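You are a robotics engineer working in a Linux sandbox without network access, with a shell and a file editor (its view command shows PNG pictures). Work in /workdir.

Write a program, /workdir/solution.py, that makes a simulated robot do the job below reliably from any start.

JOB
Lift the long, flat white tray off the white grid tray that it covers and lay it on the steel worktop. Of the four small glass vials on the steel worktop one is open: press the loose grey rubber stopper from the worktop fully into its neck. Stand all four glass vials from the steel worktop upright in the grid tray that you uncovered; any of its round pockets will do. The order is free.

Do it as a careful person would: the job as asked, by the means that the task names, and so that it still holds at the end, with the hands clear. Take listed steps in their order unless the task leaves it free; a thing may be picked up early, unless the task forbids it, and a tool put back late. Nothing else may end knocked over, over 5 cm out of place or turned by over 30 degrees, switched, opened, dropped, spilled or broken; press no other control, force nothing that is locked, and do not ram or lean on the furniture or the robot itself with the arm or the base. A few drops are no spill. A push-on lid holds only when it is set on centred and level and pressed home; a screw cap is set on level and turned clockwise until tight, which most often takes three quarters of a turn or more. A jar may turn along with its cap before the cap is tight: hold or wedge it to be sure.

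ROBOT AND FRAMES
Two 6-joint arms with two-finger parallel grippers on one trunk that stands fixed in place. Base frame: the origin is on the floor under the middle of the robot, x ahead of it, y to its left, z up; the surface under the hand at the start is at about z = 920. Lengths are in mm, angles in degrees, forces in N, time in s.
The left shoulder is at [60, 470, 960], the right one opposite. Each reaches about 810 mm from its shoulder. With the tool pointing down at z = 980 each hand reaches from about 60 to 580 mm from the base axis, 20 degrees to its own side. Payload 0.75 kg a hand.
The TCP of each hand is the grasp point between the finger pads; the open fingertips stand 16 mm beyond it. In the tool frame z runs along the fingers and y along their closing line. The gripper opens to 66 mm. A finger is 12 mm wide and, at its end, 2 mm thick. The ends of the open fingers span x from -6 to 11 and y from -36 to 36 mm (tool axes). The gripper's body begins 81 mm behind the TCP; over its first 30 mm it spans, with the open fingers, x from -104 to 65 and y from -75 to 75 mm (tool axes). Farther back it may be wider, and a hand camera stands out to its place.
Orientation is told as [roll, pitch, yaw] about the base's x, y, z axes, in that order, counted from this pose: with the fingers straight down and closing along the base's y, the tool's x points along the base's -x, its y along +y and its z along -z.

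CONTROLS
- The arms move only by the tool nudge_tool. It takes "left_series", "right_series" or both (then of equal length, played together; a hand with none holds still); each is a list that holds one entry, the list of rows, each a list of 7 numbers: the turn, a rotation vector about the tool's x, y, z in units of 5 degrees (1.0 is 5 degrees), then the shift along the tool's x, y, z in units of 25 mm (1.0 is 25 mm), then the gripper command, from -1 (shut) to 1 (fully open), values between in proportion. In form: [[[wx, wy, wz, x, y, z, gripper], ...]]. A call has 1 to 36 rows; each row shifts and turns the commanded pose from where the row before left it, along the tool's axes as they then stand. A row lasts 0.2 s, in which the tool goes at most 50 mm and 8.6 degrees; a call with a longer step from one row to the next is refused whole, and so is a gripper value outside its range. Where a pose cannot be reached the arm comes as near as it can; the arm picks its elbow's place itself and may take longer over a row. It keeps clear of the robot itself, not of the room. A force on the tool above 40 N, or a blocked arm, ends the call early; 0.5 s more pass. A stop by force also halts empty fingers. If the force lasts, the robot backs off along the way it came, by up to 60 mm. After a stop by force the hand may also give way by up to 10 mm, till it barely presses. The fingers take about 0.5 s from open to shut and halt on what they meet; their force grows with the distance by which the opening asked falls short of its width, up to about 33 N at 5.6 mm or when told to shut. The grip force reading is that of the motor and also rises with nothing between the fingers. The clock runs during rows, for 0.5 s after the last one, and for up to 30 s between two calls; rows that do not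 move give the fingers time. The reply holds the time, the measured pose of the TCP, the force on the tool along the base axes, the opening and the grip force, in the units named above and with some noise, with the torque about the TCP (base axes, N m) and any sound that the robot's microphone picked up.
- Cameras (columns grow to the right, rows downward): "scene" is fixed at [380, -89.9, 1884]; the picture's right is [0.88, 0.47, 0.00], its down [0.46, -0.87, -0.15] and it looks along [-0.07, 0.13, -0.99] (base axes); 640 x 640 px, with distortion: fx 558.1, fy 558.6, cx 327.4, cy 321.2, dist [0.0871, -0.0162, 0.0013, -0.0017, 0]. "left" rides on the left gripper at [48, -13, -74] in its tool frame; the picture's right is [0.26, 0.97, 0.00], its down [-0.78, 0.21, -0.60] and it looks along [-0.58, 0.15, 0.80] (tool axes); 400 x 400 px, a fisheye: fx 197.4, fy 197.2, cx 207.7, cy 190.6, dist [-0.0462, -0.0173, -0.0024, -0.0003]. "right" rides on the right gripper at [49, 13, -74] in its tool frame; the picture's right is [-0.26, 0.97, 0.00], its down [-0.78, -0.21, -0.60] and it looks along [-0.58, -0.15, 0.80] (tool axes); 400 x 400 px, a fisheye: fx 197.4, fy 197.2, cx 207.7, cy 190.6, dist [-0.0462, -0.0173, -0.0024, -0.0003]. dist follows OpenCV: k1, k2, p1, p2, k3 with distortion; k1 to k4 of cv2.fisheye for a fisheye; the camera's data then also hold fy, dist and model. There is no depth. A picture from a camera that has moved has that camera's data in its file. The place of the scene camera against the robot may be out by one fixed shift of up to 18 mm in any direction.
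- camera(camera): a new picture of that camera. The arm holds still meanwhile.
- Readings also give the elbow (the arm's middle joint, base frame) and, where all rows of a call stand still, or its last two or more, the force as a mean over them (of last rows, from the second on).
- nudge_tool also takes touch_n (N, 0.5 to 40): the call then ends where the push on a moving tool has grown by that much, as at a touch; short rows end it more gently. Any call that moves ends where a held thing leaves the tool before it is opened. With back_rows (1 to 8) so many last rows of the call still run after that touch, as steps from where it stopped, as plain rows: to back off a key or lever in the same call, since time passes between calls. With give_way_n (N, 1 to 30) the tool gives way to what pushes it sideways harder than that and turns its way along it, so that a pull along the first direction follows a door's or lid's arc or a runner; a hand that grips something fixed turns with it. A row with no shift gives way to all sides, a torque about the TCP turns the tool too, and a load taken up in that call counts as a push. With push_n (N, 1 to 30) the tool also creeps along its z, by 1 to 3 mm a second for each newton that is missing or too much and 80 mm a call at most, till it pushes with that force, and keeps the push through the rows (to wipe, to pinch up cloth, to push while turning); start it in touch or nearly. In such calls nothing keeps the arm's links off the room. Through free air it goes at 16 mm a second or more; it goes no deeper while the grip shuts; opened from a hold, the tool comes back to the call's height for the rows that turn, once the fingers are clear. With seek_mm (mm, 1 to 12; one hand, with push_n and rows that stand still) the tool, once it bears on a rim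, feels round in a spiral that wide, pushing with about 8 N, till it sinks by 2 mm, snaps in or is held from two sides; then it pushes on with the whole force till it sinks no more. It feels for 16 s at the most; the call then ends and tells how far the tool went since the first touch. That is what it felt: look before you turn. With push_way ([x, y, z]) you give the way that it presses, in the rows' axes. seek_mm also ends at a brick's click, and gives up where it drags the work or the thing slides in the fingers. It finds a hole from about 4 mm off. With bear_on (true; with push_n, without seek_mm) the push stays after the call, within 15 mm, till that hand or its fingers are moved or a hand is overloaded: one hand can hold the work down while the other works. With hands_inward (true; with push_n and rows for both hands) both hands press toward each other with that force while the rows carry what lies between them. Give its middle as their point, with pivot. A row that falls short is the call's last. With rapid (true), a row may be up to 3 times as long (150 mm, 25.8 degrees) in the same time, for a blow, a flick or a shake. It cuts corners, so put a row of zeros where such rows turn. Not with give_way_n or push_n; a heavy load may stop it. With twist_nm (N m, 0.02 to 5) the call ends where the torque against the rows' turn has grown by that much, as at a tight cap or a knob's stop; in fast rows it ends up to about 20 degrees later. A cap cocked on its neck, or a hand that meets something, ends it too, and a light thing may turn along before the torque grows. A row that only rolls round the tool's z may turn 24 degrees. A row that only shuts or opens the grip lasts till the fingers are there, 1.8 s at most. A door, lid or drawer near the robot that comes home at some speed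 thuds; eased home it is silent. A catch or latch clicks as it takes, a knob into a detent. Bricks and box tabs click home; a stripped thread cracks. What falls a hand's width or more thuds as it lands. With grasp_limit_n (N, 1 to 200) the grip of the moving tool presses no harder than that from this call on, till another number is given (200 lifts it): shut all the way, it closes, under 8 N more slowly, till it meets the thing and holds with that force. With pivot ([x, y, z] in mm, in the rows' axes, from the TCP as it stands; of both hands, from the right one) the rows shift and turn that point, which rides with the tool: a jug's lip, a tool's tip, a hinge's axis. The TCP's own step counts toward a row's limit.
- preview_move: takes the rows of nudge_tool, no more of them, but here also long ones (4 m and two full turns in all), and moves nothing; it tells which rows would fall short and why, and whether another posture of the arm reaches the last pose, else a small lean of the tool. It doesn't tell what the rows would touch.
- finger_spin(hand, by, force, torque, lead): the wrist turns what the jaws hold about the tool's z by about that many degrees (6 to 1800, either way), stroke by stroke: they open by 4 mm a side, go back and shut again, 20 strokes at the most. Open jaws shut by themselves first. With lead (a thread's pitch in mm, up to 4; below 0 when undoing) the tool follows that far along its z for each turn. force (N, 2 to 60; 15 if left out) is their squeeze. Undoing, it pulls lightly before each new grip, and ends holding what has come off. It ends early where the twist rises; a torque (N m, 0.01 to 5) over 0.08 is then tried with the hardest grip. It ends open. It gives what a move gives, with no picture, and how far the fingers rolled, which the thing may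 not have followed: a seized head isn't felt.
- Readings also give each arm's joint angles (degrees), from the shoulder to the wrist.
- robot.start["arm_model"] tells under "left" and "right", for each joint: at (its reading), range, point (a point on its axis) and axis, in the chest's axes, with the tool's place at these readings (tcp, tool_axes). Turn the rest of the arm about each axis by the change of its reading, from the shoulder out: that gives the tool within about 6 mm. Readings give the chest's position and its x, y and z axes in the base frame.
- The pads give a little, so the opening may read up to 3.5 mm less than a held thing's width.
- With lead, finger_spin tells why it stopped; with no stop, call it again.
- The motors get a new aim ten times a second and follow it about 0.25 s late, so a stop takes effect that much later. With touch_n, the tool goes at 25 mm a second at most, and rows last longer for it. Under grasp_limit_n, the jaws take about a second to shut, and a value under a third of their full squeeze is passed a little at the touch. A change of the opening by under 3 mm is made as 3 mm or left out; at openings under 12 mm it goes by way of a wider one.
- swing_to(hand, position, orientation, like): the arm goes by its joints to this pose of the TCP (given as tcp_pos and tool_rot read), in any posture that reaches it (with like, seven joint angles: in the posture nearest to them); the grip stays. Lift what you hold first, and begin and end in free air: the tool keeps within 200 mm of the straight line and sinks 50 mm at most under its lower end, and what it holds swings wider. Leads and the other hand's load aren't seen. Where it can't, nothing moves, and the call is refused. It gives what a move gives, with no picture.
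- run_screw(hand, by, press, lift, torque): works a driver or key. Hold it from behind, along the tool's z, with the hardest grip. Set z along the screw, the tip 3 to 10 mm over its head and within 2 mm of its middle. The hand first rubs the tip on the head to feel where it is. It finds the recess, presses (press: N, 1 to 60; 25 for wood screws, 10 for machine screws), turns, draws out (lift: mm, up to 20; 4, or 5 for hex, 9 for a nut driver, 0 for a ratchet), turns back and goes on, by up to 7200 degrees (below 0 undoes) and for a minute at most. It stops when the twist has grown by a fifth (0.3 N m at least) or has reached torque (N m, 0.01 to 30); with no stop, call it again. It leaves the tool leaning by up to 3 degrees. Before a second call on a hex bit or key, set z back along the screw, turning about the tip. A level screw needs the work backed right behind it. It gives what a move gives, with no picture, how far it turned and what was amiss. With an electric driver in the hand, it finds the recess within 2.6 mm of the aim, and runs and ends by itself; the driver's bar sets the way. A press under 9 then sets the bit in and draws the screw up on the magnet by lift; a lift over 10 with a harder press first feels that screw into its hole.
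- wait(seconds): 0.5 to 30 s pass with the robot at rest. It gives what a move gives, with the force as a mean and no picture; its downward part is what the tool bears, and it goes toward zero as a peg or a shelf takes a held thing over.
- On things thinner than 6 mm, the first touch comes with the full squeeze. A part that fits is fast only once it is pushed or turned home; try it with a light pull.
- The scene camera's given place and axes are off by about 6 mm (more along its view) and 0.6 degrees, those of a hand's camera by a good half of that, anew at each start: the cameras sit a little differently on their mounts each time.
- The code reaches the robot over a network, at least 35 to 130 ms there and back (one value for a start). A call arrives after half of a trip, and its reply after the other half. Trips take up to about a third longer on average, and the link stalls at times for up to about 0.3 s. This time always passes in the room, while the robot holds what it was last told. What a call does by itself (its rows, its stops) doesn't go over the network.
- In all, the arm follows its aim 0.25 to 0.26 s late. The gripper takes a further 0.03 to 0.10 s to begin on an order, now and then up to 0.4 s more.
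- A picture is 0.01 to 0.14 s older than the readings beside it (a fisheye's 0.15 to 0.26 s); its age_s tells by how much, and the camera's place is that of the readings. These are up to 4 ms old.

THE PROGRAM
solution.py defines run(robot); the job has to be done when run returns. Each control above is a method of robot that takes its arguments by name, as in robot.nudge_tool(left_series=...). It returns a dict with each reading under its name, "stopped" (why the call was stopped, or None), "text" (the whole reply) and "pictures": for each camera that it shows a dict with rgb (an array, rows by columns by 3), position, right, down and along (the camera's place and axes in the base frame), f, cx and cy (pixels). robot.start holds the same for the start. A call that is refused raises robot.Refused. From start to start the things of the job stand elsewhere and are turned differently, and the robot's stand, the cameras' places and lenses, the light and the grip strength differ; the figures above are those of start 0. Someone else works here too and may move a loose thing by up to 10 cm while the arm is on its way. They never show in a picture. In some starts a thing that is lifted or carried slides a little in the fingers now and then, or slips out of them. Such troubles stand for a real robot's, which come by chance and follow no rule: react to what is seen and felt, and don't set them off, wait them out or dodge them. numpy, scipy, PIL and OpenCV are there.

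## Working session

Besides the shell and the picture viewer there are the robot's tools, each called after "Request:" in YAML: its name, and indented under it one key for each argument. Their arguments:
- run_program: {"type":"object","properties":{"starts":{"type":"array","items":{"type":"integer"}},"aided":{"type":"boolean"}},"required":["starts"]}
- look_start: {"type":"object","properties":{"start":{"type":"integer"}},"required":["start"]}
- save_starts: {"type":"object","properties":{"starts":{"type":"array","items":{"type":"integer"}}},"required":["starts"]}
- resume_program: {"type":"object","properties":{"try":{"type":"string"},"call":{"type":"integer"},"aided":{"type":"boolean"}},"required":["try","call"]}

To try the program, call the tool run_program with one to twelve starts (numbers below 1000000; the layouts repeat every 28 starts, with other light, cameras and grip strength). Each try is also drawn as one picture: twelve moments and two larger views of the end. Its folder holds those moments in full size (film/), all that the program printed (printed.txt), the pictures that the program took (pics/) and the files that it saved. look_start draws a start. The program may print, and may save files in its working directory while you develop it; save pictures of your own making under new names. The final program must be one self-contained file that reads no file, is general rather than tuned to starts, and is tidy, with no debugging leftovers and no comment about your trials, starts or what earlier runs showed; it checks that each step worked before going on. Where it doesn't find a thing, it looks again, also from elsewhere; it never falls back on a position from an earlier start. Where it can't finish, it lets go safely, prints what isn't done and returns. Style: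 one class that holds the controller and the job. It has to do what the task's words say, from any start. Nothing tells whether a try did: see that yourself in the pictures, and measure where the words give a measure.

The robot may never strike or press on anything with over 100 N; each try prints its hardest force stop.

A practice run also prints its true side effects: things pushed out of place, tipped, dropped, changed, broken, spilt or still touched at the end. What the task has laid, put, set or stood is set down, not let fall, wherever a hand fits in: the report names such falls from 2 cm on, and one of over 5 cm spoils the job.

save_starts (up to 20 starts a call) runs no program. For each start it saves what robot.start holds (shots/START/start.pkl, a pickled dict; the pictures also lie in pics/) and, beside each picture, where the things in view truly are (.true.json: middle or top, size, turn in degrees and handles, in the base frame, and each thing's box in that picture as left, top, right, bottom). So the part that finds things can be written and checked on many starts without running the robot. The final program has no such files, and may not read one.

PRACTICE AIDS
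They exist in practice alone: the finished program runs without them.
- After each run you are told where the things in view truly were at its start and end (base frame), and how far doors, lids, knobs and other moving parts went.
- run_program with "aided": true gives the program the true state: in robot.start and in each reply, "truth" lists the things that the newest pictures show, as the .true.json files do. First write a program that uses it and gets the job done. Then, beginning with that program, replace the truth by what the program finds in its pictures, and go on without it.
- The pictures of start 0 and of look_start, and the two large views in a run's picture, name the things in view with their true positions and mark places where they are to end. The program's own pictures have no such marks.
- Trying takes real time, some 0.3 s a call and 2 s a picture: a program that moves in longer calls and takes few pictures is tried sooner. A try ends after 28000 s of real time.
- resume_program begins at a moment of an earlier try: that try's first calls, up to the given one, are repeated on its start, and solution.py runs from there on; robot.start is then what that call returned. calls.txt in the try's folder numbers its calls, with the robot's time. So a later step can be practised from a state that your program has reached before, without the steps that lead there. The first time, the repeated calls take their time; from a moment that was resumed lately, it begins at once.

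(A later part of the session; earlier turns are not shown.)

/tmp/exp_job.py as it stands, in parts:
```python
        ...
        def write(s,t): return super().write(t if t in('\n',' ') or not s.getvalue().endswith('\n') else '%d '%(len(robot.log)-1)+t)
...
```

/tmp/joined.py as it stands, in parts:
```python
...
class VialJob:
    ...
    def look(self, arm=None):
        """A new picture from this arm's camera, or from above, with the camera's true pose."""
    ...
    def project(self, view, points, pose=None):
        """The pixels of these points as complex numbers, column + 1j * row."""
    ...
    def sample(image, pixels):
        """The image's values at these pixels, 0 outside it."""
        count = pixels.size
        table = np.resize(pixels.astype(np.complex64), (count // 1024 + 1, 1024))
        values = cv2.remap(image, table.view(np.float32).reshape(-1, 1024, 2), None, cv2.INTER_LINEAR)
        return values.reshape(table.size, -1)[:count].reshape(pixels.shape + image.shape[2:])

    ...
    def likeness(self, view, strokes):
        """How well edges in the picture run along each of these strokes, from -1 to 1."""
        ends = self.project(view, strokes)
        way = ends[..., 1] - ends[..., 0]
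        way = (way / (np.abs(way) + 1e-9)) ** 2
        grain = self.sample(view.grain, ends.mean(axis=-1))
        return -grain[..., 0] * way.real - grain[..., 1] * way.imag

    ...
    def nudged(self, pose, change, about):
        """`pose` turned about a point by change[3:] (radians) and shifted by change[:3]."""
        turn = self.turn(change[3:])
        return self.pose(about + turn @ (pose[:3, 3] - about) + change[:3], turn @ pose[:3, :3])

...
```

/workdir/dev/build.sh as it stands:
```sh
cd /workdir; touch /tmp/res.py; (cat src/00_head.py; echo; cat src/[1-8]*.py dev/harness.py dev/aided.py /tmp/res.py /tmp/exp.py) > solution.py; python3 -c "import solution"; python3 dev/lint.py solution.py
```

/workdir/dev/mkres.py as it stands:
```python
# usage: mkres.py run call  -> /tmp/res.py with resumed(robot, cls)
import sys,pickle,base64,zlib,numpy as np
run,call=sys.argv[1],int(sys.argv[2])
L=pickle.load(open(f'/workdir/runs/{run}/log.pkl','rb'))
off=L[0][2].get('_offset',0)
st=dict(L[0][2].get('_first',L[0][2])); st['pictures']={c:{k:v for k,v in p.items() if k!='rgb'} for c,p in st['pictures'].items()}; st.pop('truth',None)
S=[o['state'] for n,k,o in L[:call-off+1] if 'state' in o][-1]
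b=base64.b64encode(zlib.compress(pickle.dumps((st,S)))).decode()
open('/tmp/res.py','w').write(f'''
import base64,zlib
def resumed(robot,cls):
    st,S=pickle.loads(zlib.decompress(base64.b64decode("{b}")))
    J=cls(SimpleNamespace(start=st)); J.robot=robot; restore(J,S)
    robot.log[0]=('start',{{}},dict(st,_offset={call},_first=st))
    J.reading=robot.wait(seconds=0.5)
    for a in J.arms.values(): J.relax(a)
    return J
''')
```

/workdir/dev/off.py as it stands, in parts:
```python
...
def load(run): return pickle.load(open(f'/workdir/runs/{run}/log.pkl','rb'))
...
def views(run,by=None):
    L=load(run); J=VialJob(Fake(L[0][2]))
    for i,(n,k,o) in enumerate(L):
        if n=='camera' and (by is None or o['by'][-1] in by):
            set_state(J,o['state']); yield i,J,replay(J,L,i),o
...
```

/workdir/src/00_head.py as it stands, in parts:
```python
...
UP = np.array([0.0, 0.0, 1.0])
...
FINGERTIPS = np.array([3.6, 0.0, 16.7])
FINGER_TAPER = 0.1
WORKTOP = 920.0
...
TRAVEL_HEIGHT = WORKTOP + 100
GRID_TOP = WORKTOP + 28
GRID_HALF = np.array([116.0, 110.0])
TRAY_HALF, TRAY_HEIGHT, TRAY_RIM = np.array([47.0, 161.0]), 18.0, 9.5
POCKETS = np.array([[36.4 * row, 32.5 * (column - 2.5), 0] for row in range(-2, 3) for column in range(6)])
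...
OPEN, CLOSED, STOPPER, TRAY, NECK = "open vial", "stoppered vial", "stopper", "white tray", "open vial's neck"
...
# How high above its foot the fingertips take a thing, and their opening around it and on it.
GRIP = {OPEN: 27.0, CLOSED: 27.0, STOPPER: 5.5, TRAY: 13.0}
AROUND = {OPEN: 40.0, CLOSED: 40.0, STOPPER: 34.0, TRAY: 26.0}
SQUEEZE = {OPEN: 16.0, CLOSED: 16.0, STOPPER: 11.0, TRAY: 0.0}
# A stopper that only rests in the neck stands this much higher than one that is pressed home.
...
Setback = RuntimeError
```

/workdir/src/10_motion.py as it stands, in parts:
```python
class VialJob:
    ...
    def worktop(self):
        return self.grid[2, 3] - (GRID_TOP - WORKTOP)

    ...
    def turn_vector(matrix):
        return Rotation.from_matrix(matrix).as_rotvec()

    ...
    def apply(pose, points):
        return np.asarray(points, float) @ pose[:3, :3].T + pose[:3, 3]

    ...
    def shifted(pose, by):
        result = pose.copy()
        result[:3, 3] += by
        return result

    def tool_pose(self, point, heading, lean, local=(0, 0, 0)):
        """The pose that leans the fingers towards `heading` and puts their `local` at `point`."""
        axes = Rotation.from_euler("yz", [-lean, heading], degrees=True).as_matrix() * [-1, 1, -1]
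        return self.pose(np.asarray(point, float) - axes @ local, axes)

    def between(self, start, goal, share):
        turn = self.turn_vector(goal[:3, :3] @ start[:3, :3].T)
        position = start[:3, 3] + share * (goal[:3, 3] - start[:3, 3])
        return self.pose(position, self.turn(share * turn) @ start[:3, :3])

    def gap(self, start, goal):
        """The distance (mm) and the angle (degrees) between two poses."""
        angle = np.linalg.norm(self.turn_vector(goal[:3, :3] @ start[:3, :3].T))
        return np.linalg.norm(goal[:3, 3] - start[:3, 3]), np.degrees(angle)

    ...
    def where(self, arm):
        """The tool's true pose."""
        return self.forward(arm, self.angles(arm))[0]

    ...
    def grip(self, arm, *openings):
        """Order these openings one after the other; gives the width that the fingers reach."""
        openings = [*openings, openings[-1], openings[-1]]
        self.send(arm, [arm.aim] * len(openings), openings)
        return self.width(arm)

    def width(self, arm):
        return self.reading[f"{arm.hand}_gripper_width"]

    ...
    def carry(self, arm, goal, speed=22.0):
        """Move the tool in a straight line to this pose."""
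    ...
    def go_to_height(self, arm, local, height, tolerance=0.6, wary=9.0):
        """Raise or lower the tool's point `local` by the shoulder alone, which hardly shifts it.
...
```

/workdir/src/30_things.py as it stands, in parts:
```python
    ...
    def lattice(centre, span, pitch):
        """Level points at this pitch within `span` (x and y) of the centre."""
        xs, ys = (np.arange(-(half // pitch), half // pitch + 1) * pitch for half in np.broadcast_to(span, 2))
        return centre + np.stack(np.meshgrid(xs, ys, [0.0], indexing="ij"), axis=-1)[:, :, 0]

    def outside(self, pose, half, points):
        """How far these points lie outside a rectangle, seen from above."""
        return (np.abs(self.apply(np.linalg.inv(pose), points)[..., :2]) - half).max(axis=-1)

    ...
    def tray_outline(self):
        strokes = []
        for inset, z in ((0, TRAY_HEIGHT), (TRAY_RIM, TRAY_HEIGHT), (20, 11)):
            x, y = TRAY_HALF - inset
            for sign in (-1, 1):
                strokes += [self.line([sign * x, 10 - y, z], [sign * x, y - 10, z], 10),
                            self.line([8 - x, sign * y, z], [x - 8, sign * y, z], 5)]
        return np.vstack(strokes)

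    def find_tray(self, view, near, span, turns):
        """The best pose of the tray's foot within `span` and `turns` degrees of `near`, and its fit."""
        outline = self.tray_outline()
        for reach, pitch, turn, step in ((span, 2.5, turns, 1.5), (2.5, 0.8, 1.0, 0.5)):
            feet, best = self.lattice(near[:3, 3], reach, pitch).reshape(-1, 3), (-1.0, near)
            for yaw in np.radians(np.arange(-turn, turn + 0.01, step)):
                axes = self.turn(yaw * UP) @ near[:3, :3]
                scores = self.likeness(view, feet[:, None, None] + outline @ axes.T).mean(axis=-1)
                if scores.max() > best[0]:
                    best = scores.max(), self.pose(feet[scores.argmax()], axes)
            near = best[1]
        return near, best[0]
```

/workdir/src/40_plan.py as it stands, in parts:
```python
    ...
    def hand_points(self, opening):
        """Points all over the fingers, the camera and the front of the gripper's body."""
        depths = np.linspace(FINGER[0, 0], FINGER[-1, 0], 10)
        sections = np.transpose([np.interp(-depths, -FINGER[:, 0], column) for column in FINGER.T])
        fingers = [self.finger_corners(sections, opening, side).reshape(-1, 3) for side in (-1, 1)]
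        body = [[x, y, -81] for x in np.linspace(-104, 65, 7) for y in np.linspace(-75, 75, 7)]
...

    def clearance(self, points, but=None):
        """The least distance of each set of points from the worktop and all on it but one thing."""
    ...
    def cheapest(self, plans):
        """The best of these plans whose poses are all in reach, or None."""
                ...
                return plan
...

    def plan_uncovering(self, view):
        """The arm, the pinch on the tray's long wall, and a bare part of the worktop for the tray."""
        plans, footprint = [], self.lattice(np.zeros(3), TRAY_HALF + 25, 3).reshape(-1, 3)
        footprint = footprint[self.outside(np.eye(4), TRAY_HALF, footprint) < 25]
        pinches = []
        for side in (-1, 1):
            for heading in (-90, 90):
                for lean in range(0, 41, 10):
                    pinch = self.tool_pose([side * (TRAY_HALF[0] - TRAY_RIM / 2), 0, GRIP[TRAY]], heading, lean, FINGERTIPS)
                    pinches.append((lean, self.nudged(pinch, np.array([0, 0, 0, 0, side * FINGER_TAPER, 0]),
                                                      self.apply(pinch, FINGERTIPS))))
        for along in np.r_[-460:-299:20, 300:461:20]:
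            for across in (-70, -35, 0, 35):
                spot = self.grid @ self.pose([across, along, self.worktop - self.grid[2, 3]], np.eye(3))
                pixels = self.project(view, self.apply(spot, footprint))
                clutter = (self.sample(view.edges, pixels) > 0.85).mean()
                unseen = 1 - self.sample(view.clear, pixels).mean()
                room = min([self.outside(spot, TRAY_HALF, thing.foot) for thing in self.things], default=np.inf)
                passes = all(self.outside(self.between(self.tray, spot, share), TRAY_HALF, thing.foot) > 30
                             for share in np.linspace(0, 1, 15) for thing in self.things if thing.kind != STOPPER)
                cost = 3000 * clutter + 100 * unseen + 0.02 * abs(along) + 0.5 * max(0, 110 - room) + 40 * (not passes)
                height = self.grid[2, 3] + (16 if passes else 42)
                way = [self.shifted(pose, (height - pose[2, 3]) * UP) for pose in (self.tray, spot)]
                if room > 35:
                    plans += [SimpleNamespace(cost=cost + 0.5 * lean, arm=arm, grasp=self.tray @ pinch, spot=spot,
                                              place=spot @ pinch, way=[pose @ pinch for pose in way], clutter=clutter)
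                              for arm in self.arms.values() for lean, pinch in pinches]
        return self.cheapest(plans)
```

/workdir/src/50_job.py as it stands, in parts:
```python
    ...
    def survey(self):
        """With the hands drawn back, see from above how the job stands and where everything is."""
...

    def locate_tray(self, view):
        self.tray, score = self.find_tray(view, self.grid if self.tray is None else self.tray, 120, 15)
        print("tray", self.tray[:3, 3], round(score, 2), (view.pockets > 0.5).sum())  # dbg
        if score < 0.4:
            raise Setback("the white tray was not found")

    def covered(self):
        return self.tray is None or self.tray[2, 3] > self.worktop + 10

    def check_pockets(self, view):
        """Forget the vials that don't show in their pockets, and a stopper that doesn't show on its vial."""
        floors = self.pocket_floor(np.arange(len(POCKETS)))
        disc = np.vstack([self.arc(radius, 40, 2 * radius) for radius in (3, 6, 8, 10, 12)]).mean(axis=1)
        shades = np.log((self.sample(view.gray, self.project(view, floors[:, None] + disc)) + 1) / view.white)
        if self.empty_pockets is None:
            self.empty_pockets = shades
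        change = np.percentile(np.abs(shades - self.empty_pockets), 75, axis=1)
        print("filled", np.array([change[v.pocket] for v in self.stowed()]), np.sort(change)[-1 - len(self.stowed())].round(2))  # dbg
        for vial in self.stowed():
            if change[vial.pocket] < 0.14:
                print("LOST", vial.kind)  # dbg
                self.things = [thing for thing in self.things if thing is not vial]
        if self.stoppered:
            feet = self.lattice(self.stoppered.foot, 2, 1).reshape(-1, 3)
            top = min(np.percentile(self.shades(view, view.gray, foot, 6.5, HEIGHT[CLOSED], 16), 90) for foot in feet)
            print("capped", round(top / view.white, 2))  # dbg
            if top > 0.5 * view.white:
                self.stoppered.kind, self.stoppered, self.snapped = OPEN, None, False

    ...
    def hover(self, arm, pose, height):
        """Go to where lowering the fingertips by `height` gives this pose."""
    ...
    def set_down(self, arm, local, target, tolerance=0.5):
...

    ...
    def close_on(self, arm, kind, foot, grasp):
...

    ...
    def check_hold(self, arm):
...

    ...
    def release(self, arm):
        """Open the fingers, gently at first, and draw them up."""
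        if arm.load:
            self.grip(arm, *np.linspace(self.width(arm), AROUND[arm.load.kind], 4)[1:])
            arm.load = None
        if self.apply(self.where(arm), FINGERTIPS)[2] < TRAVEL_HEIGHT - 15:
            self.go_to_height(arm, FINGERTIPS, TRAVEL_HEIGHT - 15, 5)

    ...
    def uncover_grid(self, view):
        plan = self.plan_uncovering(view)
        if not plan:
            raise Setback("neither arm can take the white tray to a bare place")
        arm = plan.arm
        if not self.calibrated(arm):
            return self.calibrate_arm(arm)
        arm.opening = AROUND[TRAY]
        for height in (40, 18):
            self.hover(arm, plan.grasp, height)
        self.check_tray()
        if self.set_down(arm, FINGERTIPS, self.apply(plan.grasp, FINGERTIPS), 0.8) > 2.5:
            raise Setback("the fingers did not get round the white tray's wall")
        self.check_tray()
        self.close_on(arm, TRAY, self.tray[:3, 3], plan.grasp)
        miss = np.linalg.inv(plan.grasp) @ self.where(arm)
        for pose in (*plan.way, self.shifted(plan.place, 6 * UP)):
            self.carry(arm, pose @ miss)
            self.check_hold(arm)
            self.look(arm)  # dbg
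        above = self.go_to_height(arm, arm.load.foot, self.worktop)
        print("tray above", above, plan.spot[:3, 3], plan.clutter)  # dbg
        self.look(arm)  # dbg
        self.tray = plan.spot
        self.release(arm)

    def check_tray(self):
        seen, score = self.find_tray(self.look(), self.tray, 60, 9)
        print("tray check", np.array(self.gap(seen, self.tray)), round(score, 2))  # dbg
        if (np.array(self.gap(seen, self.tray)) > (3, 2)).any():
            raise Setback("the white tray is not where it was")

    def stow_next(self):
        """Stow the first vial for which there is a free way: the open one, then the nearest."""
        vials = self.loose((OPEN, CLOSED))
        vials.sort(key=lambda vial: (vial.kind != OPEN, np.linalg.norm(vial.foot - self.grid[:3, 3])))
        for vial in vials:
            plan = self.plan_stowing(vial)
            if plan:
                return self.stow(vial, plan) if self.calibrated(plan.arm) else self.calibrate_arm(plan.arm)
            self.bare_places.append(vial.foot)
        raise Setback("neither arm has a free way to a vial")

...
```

View /workdir/v/a.png

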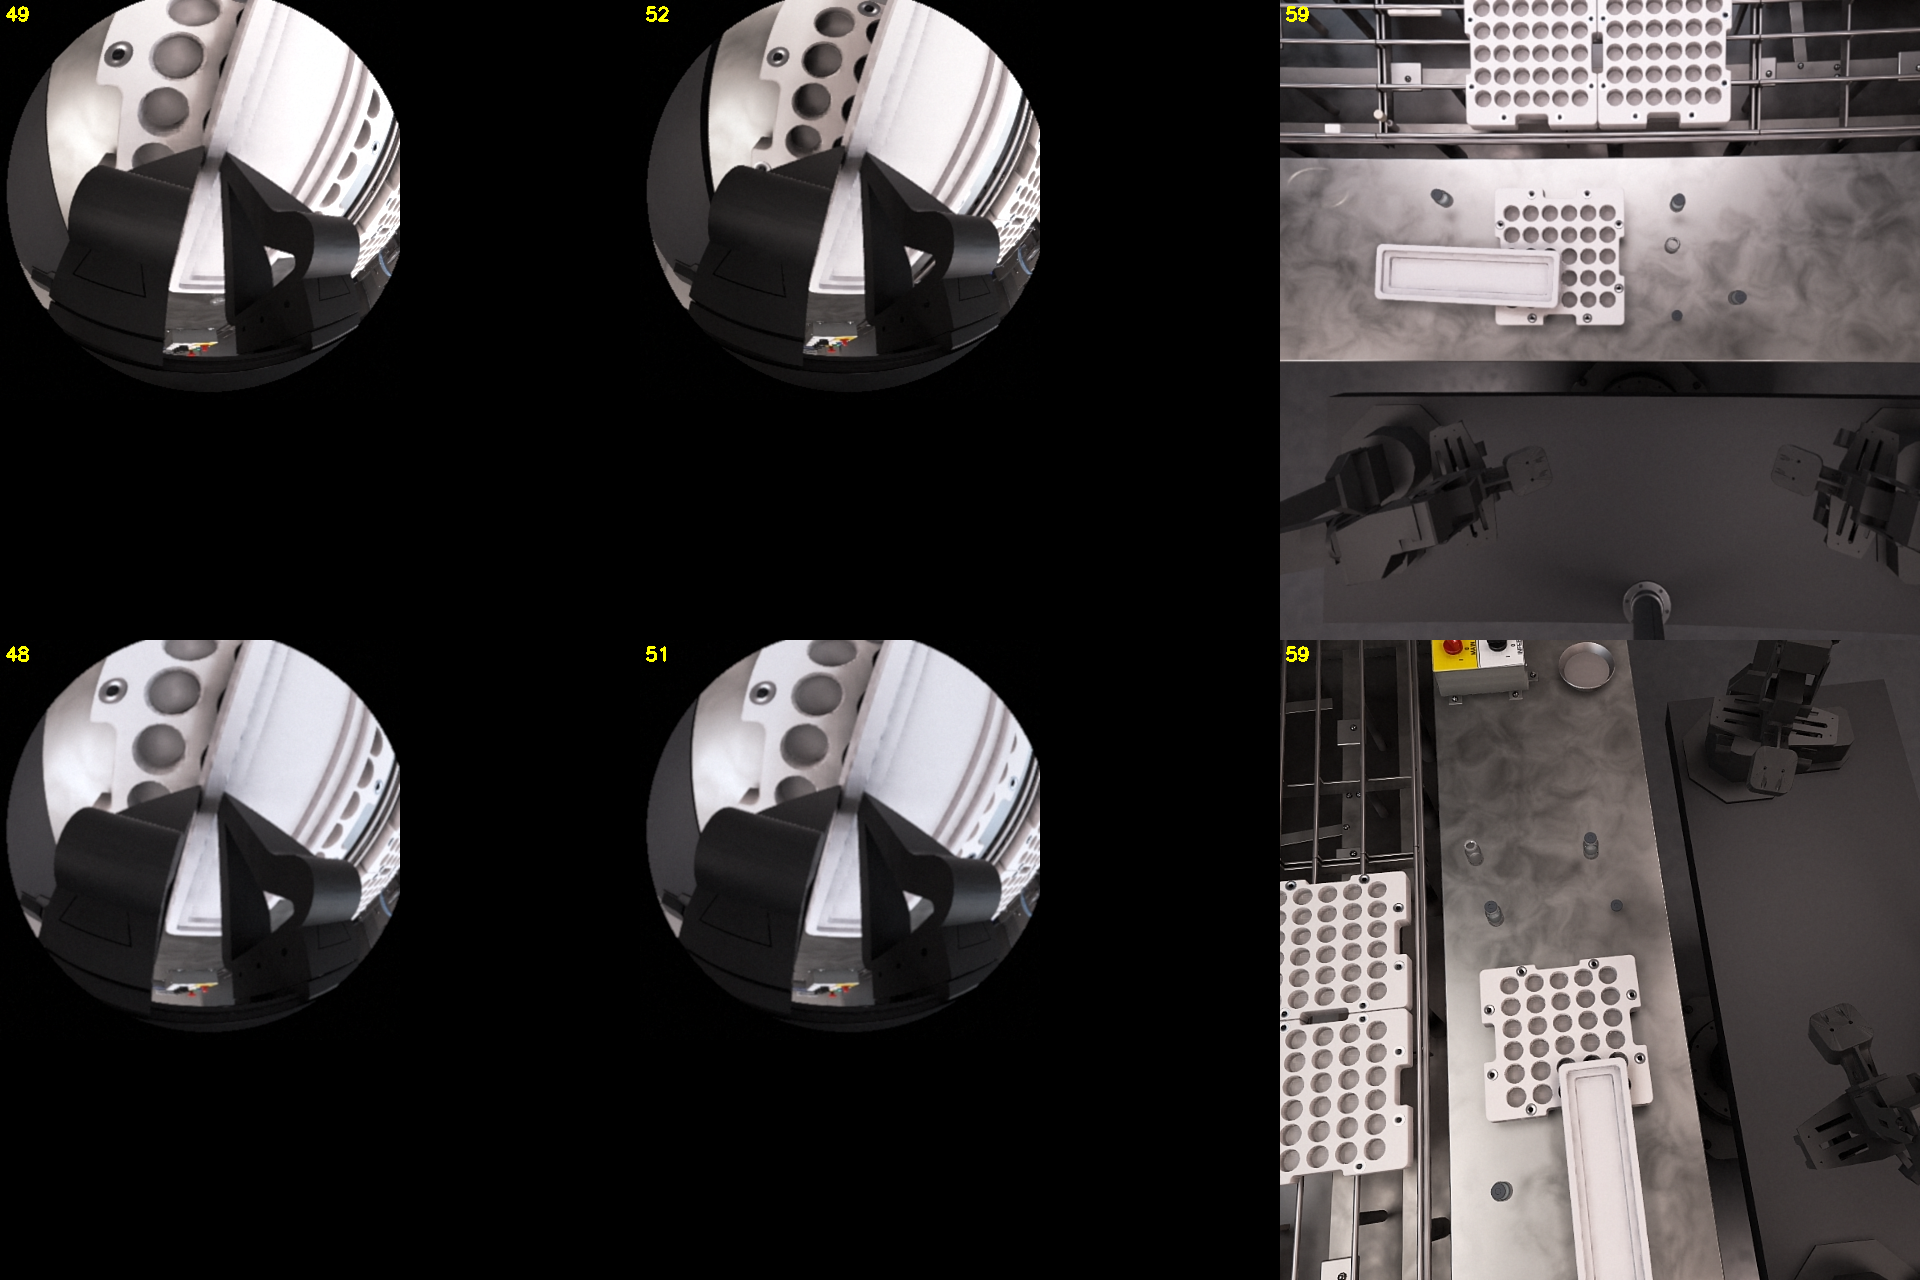

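```bash
cd /workdir && python3 - <<'E'
p='src/40_plan.py'; s=open(p).read()
s=s.replace("TRAY_HALF[0] - TRAY_RIM / 2","TRAY_HALF[0] - TRAY_WALL / 2")
open(p,'w').write(s)
p='src/00_head.py'; s=open(p).read()
s=s.replace("TRAY_HALF, TRAY_HEIGHT, TRAY_RIM = np.array([47.0, 161.0]), 18.0, 9.5","TRAY_HALF, TRAY_HEIGHT, TRAY_RIM, TRAY_WALL = np.array([47.0, 161.0]), 18.0, 9.5, 20.0")
s=s.replace("STOPPER: 5.5, TRAY: 13.0","STOPPER: 5.5, TRAY: 5.0").replace("STOPPER: 34.0, TRAY: 26.0","STOPPER: 34.0, TRAY: 38.0").replace("STOPPER: 11.0, TRAY: 0.0","STOPPER: 11.0, TRAY: 8.0")
open(p,'w').write(s)
p='src/30_things.py'; s=open(p).read()
s=s.replace("(20, 11)","(TRAY_WALL, 11)")
open(p,'w').write(s)
E
python3 dev/mkres.py 027_start8 35
cat > /tmp/exp.py <<'E'
def experiment(robot):
    J=resumed(robot,Aided); J.things=[]; v=J.survey(); plan=J.plan_uncovering(v); arm=plan.arm
    arm.opening=AROUND[TRAY]
    for h in (48,26): J.hover(arm,plan.grasp,h)
    t=J.apply(plan.grasp,FINGERTIPS); print('axes',plan.grasp[:3,:3].T)
    print('probe',J.set_down(arm,FINGERTIPS,t-8*UP,0.8)-3); J.look(arm)
    J.go_to_height(arm,FINGERTIPS,t[2]+20,3)
    J.uncover_grid(v)
    for i,(n,k,o) in enumerate(robot.log):
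        if n=='camera': print(i,[(t['centre'],t['tilt']) for t in o['truth'] if 'white' in t['name']])
        elif n=='nudge_tool' and o['left_gripper_width']<30: print(i,o['left_gripper_width'],o['left_gripper_force'])
E
sh dev/build.sh
```

```text
(no output)
```

Request:
resume_program:
  try: "027_start8"
  call: 35
  aided: true

```text
start 8: the program ran to its end; ended at 132 s after 45 calls; force stops 0; side effects: none; picture: runs/028_start8/film.png
truly, at the start (base frame, mm): flat white tray middle [430.0, 150.0, 957.0], turned -90.0 degrees; steel worktop top [426.0, 297.0, 920.0], turned -90.0 degrees; glass vial middle [449.0, -41.0, 944.0], turned 58.0 degrees; side grid tray middle [430.0, 150.0, 934.0], turned -90.0 degrees; stoppered vial middle [530.0, 350.0, 944.0], turned -90.0 degrees; stoppered vial middle [520.0, -50.0, 944.0], turned -90.0 degrees; stoppered vial middle [360.0, -150.0, 944.0], turned -90.0 degrees; rubber stopper middle [360.0, -150.0, 966.0], turned -90.0 degrees; rubber stopper middle [330.0, -50.0, 925.0], turned -90.0 degrees; rubber stopper middle [530.0, 350.0, 966.0], turned -90.0 degrees; rubber stopper middle [520.0, -50.0, 966.0], turned -90.0 degrees; lane stop peg middle [670.0, 455.0, 928.0], slid to 0.0 (shut 0.0, open 25.0)
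truly, at the end (base frame, mm): flat white tray middle [360.0, 532.0, 929.0], turned -90.0 degrees; steel worktop top [426.0, 297.0, 920.0], turned -90.0 degrees; glass vial middle [449.0, -41.0, 944.0], turned 58.0 degrees; side grid tray middle [430.0, 150.0, 934.0], turned -90.0 degrees; stoppered vial middle [530.0, 350.0, 944.0], turned -90.0 degrees; stoppered vial middle [520.0, -50.0, 944.0], turned -90.0 degrees; stoppered vial middle [360.0, -150.0, 944.0], turned -90.0 degrees; rubber stopper middle [530.0, 350.0, 966.0], turned -90.0 degrees; rubber stopper middle [360.0, -150.0, 966.0], turned -90.0 degrees; rubber stopper middle [330.0, -50.0, 925.0], turned -90.0 degrees; lane stop peg middle [670.0, 455.0, 928.0], slid to 0.0 (shut 0.0, open 25.0); steel dish middle [330.0, -510.0, 929.0], turned -90.0 degrees
truly, parts that move: lane stop peg slides from 0 (shut) to 25 (open) mm: 0 at the start, 0 to 0 on the way, 0 at the end
tray [ 432.74  146.46  948.13] 0.78 12
survey stoppered 536,345 0.85; stoppered 519,-54 0.85; stoppered 359,-151 0.83; open vial 448,-43 0.79; stopper 330,-51 0.82;
axes [[ 0.02  1.   -0.  ]
 [ 0.99 -0.02  0.1 ]
 [ 0.1  -0.   -1.  ]]
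probe 2.6576921096904016
tray check [ 0.8  0.5] 0.63
tray check [ 0.  0.] 0.63
width 21.4 [  3.16  36.87  25.3 ]
tray above 0.5695116997233072 [ 369.43  527.63  920.13] 0.0001729804532087874
4 [([430.0, 150.0, 957.0], 0)]
13 [([430.0, 150.0, 957.0], 0)]
17 [([430.0, 150.0, 957.0], 0)]
22 [([430.0, 150.0, 957.0], 0)]
23 21.4 32.7
25 [([427.0, 150.0, 957.0], 0)]
26 21.4 32.4
28 [([425.0, 151.0, 992.0], 1)]
29 21.1 31.8
31 [([359.0, 532.0, 997.0], 2)]
32 21.1 31.6
34 [([362.0, 532.0, 935.0], 2)]
35 21.1 32.2
36 21.1 32.1
37 21.1 32.1
38 21.1 31.6
39 21.1 32.3
40 21.1 31.8
41 21.1 31.3
43 [([360.0, 532.0, 930.0], 1)]
```

```bash
cd /workdir && python3 - <<'E'
p='src/00_head.py'; s=open(p).read()
s=s.replace("18.0, 9.5, 20.0","18.0, 9.5, 20.0").replace("TRAY: 38.0","TRAY: 42.0").replace("STOPPER: 11.0, TRAY: 8.0","STOPPER: 11.0, TRAY: 13.0")
open(p,'w').write(s)
p='src/30_things.py'; s=open(p).read()
a=s.index('    def find_tray(')
s=s[:a]+'''    def settled(self, tray):
        """The tray at this place and turn as it rests: on the grid, on the worktop, or from one to the other."""
        yaw = np.arctan2(tray[1, 0], tray[0, 0])
        level, length = self.pose([*tray[:2, 3], self.worktop], self.turn(yaw * UP)), TRAY_HALF[1]
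        bottom = self.lattice(np.zeros(3), TRAY_HALF - 3, 2)
        borne = bottom[self.outside(self.grid, GRID_HALF, self.apply(level, bottom)) < 0, 1]
        if not len(borne):
            return level
        if borne.min() <= 0 <= borne.max():
            return self.shifted(level, GRID_HEIGHT * UP)
        edge = borne[np.abs(borne).argmin()]
        slope = GRID_HEIGHT / (abs(edge) + length)
        return level @ self.pose(slope * length * UP, self.turn([np.sign(edge) * slope, 0, 0]))

    def find_tray(self, view, near, span, turns):
        """The best pose of the tray's foot within `span` and `turns` degrees of `near`, and its fit."""
        outline = self.tray_outline()
        for reach, pitch, turn, step in ((span, 2.5, turns, 1.5), (10, 2, 1.0, 1.0), (2.5, 0.8, 1.0, 0.5)):
            near = self.settled(near)
            feet, best = self.lattice(near[:3, 3], reach, pitch).reshape(-1, 3), (-1.0, near)
            for yaw in np.radians(np.arange(-turn, turn + 0.01, step)):
                axes = self.turn(yaw * UP) @ near[:3, :3]
                scores = self.likeness(view, feet[:, None, None] + outline @ axes.T).mean(axis=-1)
                if scores.max() > best[0]:
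                    best = scores.max(), self.pose(feet[scores.argmax()], axes)
            near = best[1]
        shown = self.sample(view.clear, self.project(view, self.apply(near, outline))).mean()
        return self.settled(near), best[0] / max(shown, 0.15)
'''
open(p,'w').write(s)
p='src/00_head.py'; s=open(p).read()
s=s.replace('''GRID_TOP = WORKTOP + 28
GRID_HALF = np.array([116.0, 110.0])
''','''GRID_HALF, GRID_HEIGHT = np.array([116.0, 110.0]), 28.0
GRID_TOP = WORKTOP + GRID_HEIGHT
''')
open(p,'w').write(s)
p='src/10_motion.py'; s=open(p).read()
s=s.replace("self.grid[2, 3] - (GRID_TOP - WORKTOP)","self.grid[2, 3] - GRID_HEIGHT")
open(p,'w').write(s)
p='src/40_plan.py'; s=open(p).read()
a=s.index('    def plan_uncovering(')
s=s[:a]+'''    def tray_pinches(self):
        """Poses, in the tray's frame, that pinch the middle of a long wall with the inner finger upright."""
        for side in (-1, 1):
            point = np.array([side * (TRAY_HALF[0] - TRAY_WALL / 2 - 2), 0, GRIP[TRAY]])
            for heading in (-90, 90):
                for lean in range(0, 41, 10):
                    pinch = self.tool_pose(point, heading, lean, FINGERTIPS)
                    yield lean, self.nudged(pinch, np.array([0, 0, 0, 0, side * FINGER_TAPER, 0]), point)

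    def rate_spot(self, view, spot):
        """The cost of laying the tray at this spot, and the height for its way there."""
        footprint = self.project(view, self.apply(spot, self.lattice(np.zeros(3), TRAY_HALF + 25, 3)))
        clutter = (self.sample(view.edges, footprint) > 0.85).mean()
        unseen = 1 - self.sample(view.clear, footprint).mean()
        way = [self.between(self.tray, spot, share) for share in np.linspace(0, 1, 15)]
        room, passes = np.inf, True
        for thing in self.things:
            gaps = [self.outside(pose, TRAY_HALF, thing.foot) for pose in way]
            room = min(room, gaps[-1])
            passes &= thing.kind == STOPPER or min(gaps) > min(25, gaps[0] - 1)
        cost = (3000 * clutter + 100 * unseen + 0.02 * np.linalg.norm((spot - self.tray)[:2, 3])
                + 0.5 * max(0, 110 - room) + 60 * (not passes))
        return cost if room > 35 else np.inf, self.grid[2, 3] + (15 if passes else 40)

    def plan_uncovering(self, view):
        """The arm, the pinch on the tray, a bare part of the worktop for it, and the way there."""
        plans, points = [], self.hand_points(AROUND[TRAY])
        points = points[points[:, 2] < 0]
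        pinches = [(0.5 * lean + max(0, 10 - self.clearance(self.apply(self.tray @ pinch, points), self.tray)) ** 2, pinch)
                   for lean, pinch in self.tray_pinches()]
        for along in np.r_[-460:-319:20, 320:461:20]:
            for across in (-70, -35, 0, 35):
                spot = self.grid @ self.pose([across, along, -GRID_HEIGHT], np.eye(3))
                cost, height = self.rate_spot(view, spot)
                level = self.turn(np.arctan2(self.tray[1, 0], self.tray[0, 0]) * UP)
                way = self.pose([*self.tray[:2, 3], height], level), self.pose([*spot[:2, 3], height], spot[:3, :3])
                plans += [SimpleNamespace(cost=cost + more, arm=arm, spot=spot, grasp=self.tray @ pinch,
                                          place=spot @ pinch, way=[pose @ pinch for pose in way])
                          for arm in self.arms.values() for more, pinch in pinches if cost < np.inf]
        return self.cheapest(plans)
'''
open(p,'w').write(s)
p='src/50_job.py'; s=open(p).read()
a=s.index('    def locate_tray('); b=s.index('    def check_pockets(')
s=s[:a]+'''    def locate_tray(self, view):
        """Find the tray near where it was; on the worktop it may lie beyond the picture's edge."""
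        near = self.grid if self.tray is None else self.tray
        if self.sample(view.clear, self.project(view, self.apply(near, self.tray_outline()))).mean() < 0.25:
            return
        for span, turns in ((20, 3), (120, 15), (200, 45)):
            tray, score = self.find_tray(view, near, span, turns)
            print("tray", tray[:3, 3], round(score, 2), (view.pockets > 0.5).sum())  # dbg
            if score > (0.6 if span < 100 else 0.45):
                self.tray = tray
                return
        raise Setback("the white tray was not found")

    def covered(self):
        return self.tray is None or self.tray[2, 3] > self.worktop + 5

'''+s[b:]
a=s.index('        arm.opening = AROUND[TRAY]'); b=s.index('    def stow_next(')
s=s[:a]+'''        arm.opening = AROUND[TRAY]
        for height in (48, 26):
            self.hover(arm, plan.grasp, height)
        self.check_tray()
        if self.set_down(arm, FINGERTIPS, self.apply(plan.grasp, FINGERTIPS), 0.8) > 3.5:
            raise Setback("the fingers did not get round the white tray's wall")
        self.check_tray()
        self.close_on(arm, TRAY, self.tray[:3, 3], plan.grasp)
        miss = np.linalg.inv(plan.grasp) @ self.where(arm)
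        for pose in (*plan.way, self.shifted(plan.place, 10 * UP)):
            self.carry(arm, pose @ miss)
            self.check_hold(arm)
            self.look(arm)  # dbg
        above = self.go_to_height(arm, arm.load.foot, self.worktop - 1)
        print("tray above", above, plan.spot[:3, 3], plan.cost)  # dbg
        self.look(arm)  # dbg
        self.release(arm)

    def check_tray(self):
        seen, score = self.find_tray(self.look(), self.tray, 60, 9)
        change = np.linalg.inv(self.tray) @ seen
        print("tray check", change[:3, 3], round(score, 2))  # dbg
        if (np.abs(change[:2, 3]) > (3.5, 15)).any() or self.gap(seen, self.tray)[1] > 3:
            raise Setback("the white tray is not where it was")

'''+s[b:]
s=s.replace('''        if arm.load:
            self.grip(arm, *np.linspace(self.width(arm), AROUND[arm.load.kind], 4)[1:])
''','''        if arm.load:
            if arm.load.kind == TRAY:
                self.tray = self.settled(self.where(arm) @ np.linalg.inv(arm.load.grasp) @ self.tray)
            self.grip(arm, *np.linspace(self.width(arm), AROUND[arm.load.kind], 4)[1:])
''')
open(p,'w').write(s)
E
cat > /tmp/a.py <<'E'
exec(open('/workdir/dev/off.py').read())
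for run,ids,near in (('027_start8',(59,69),(400,330)),('027_start7',(59,),(400,270)),('027_start0',(68,69,70,71),(360,470)),('026_start8',(65,),(365,527)),('026_start5',(134,273),(360,430))):
    for i,J,v,o in views(run,['locate_grid']):
        if i not in ids: continue
        v.pockets=np.zeros(3); J.tray=J.settled(J.pose([*near,920],np.eye(3))); t=time.time(); J.locate_tray(v)
        G=[t['centre'] for t in o['truth'] if 'side grid' in t['name']][0]
        print(run,i,J.apply(J.tray,9*UP)-[*(J.grid[:2,3]-G[:2]),0],np.degrees(J.turn_vector(J.tray[:3,:3])),[(t['centre'],t['tilt'],t['yaw']) for t in o['truth'] if 'white' in t['name']],round(time.time()-t,1))
        if J.covered(): p=J.plan_uncovering(v); print('   plan',p.arm.hand,p.spot[:3,3],p.cost,np.linalg.inv(J.tray)[:3]@p.grasp[:,3])
E
python3 /tmp/a.py
```

```text
tray [ 402.5   302.    942.12] 0.73 0
027_start8 59 [ 399.85  306.76  951.04] [-7.82  0.27 -3.99] [([397.0, 306.0, 951.0], 8, -93.0)] 0.0
   plan left [ 370.83  607.62  920.13] 135.85839201433504 [-36.67   3.6   21.62]
tray [ 420.8   360.8   937.14] 0.69 0
027_start8 69 [ 418.1   365.29  946.09] [-6.05  0.11 -2.  ] [([414.0, 367.0, 946.0], 6, -91.0)] 0.0
   plan left [ 370.13  567.63  920.13] 130.72875252350556 [-36.67  -3.6   21.62]
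tray [ 393.3   254.5   937.81] 0.86 0
027_start7 59 [ 391.77  248.18  946.75] [-6.44 -0.03  0.5 ] [([393.0, 256.0, 947.0], 6, -90.0)] 0.0
   plan left [ 464.04  517.51  919.7 ] 111.26908500450004 [-36.67  -3.6   21.62]
tray [ 350.    471.2   919.75] 0.72 0
027_start0 68 [ 354.75  468.92  928.75] [ 0.  0.  0.] [([357.0, 470.0, 929.0], 0, -90.0)] 0.0
tray [ 367.9   513.2   920.14] 0.76 0
026_start8 65 [ 364.4   516.85  929.14] [ 0.   0.  -0.5] [([361.0, 530.0, 929.0], 0, -90.0)] 0.0
tray [ 370.8   417.    920.56] 0.57 0
tray [ 370.8   417.    920.56] 0.57 0
026_start5 273 [ 367.67  419.36  929.56] [ 0.  0. -2.] [([358.0, 431.0, 929.0], 0, -91.0)] 3.1
```

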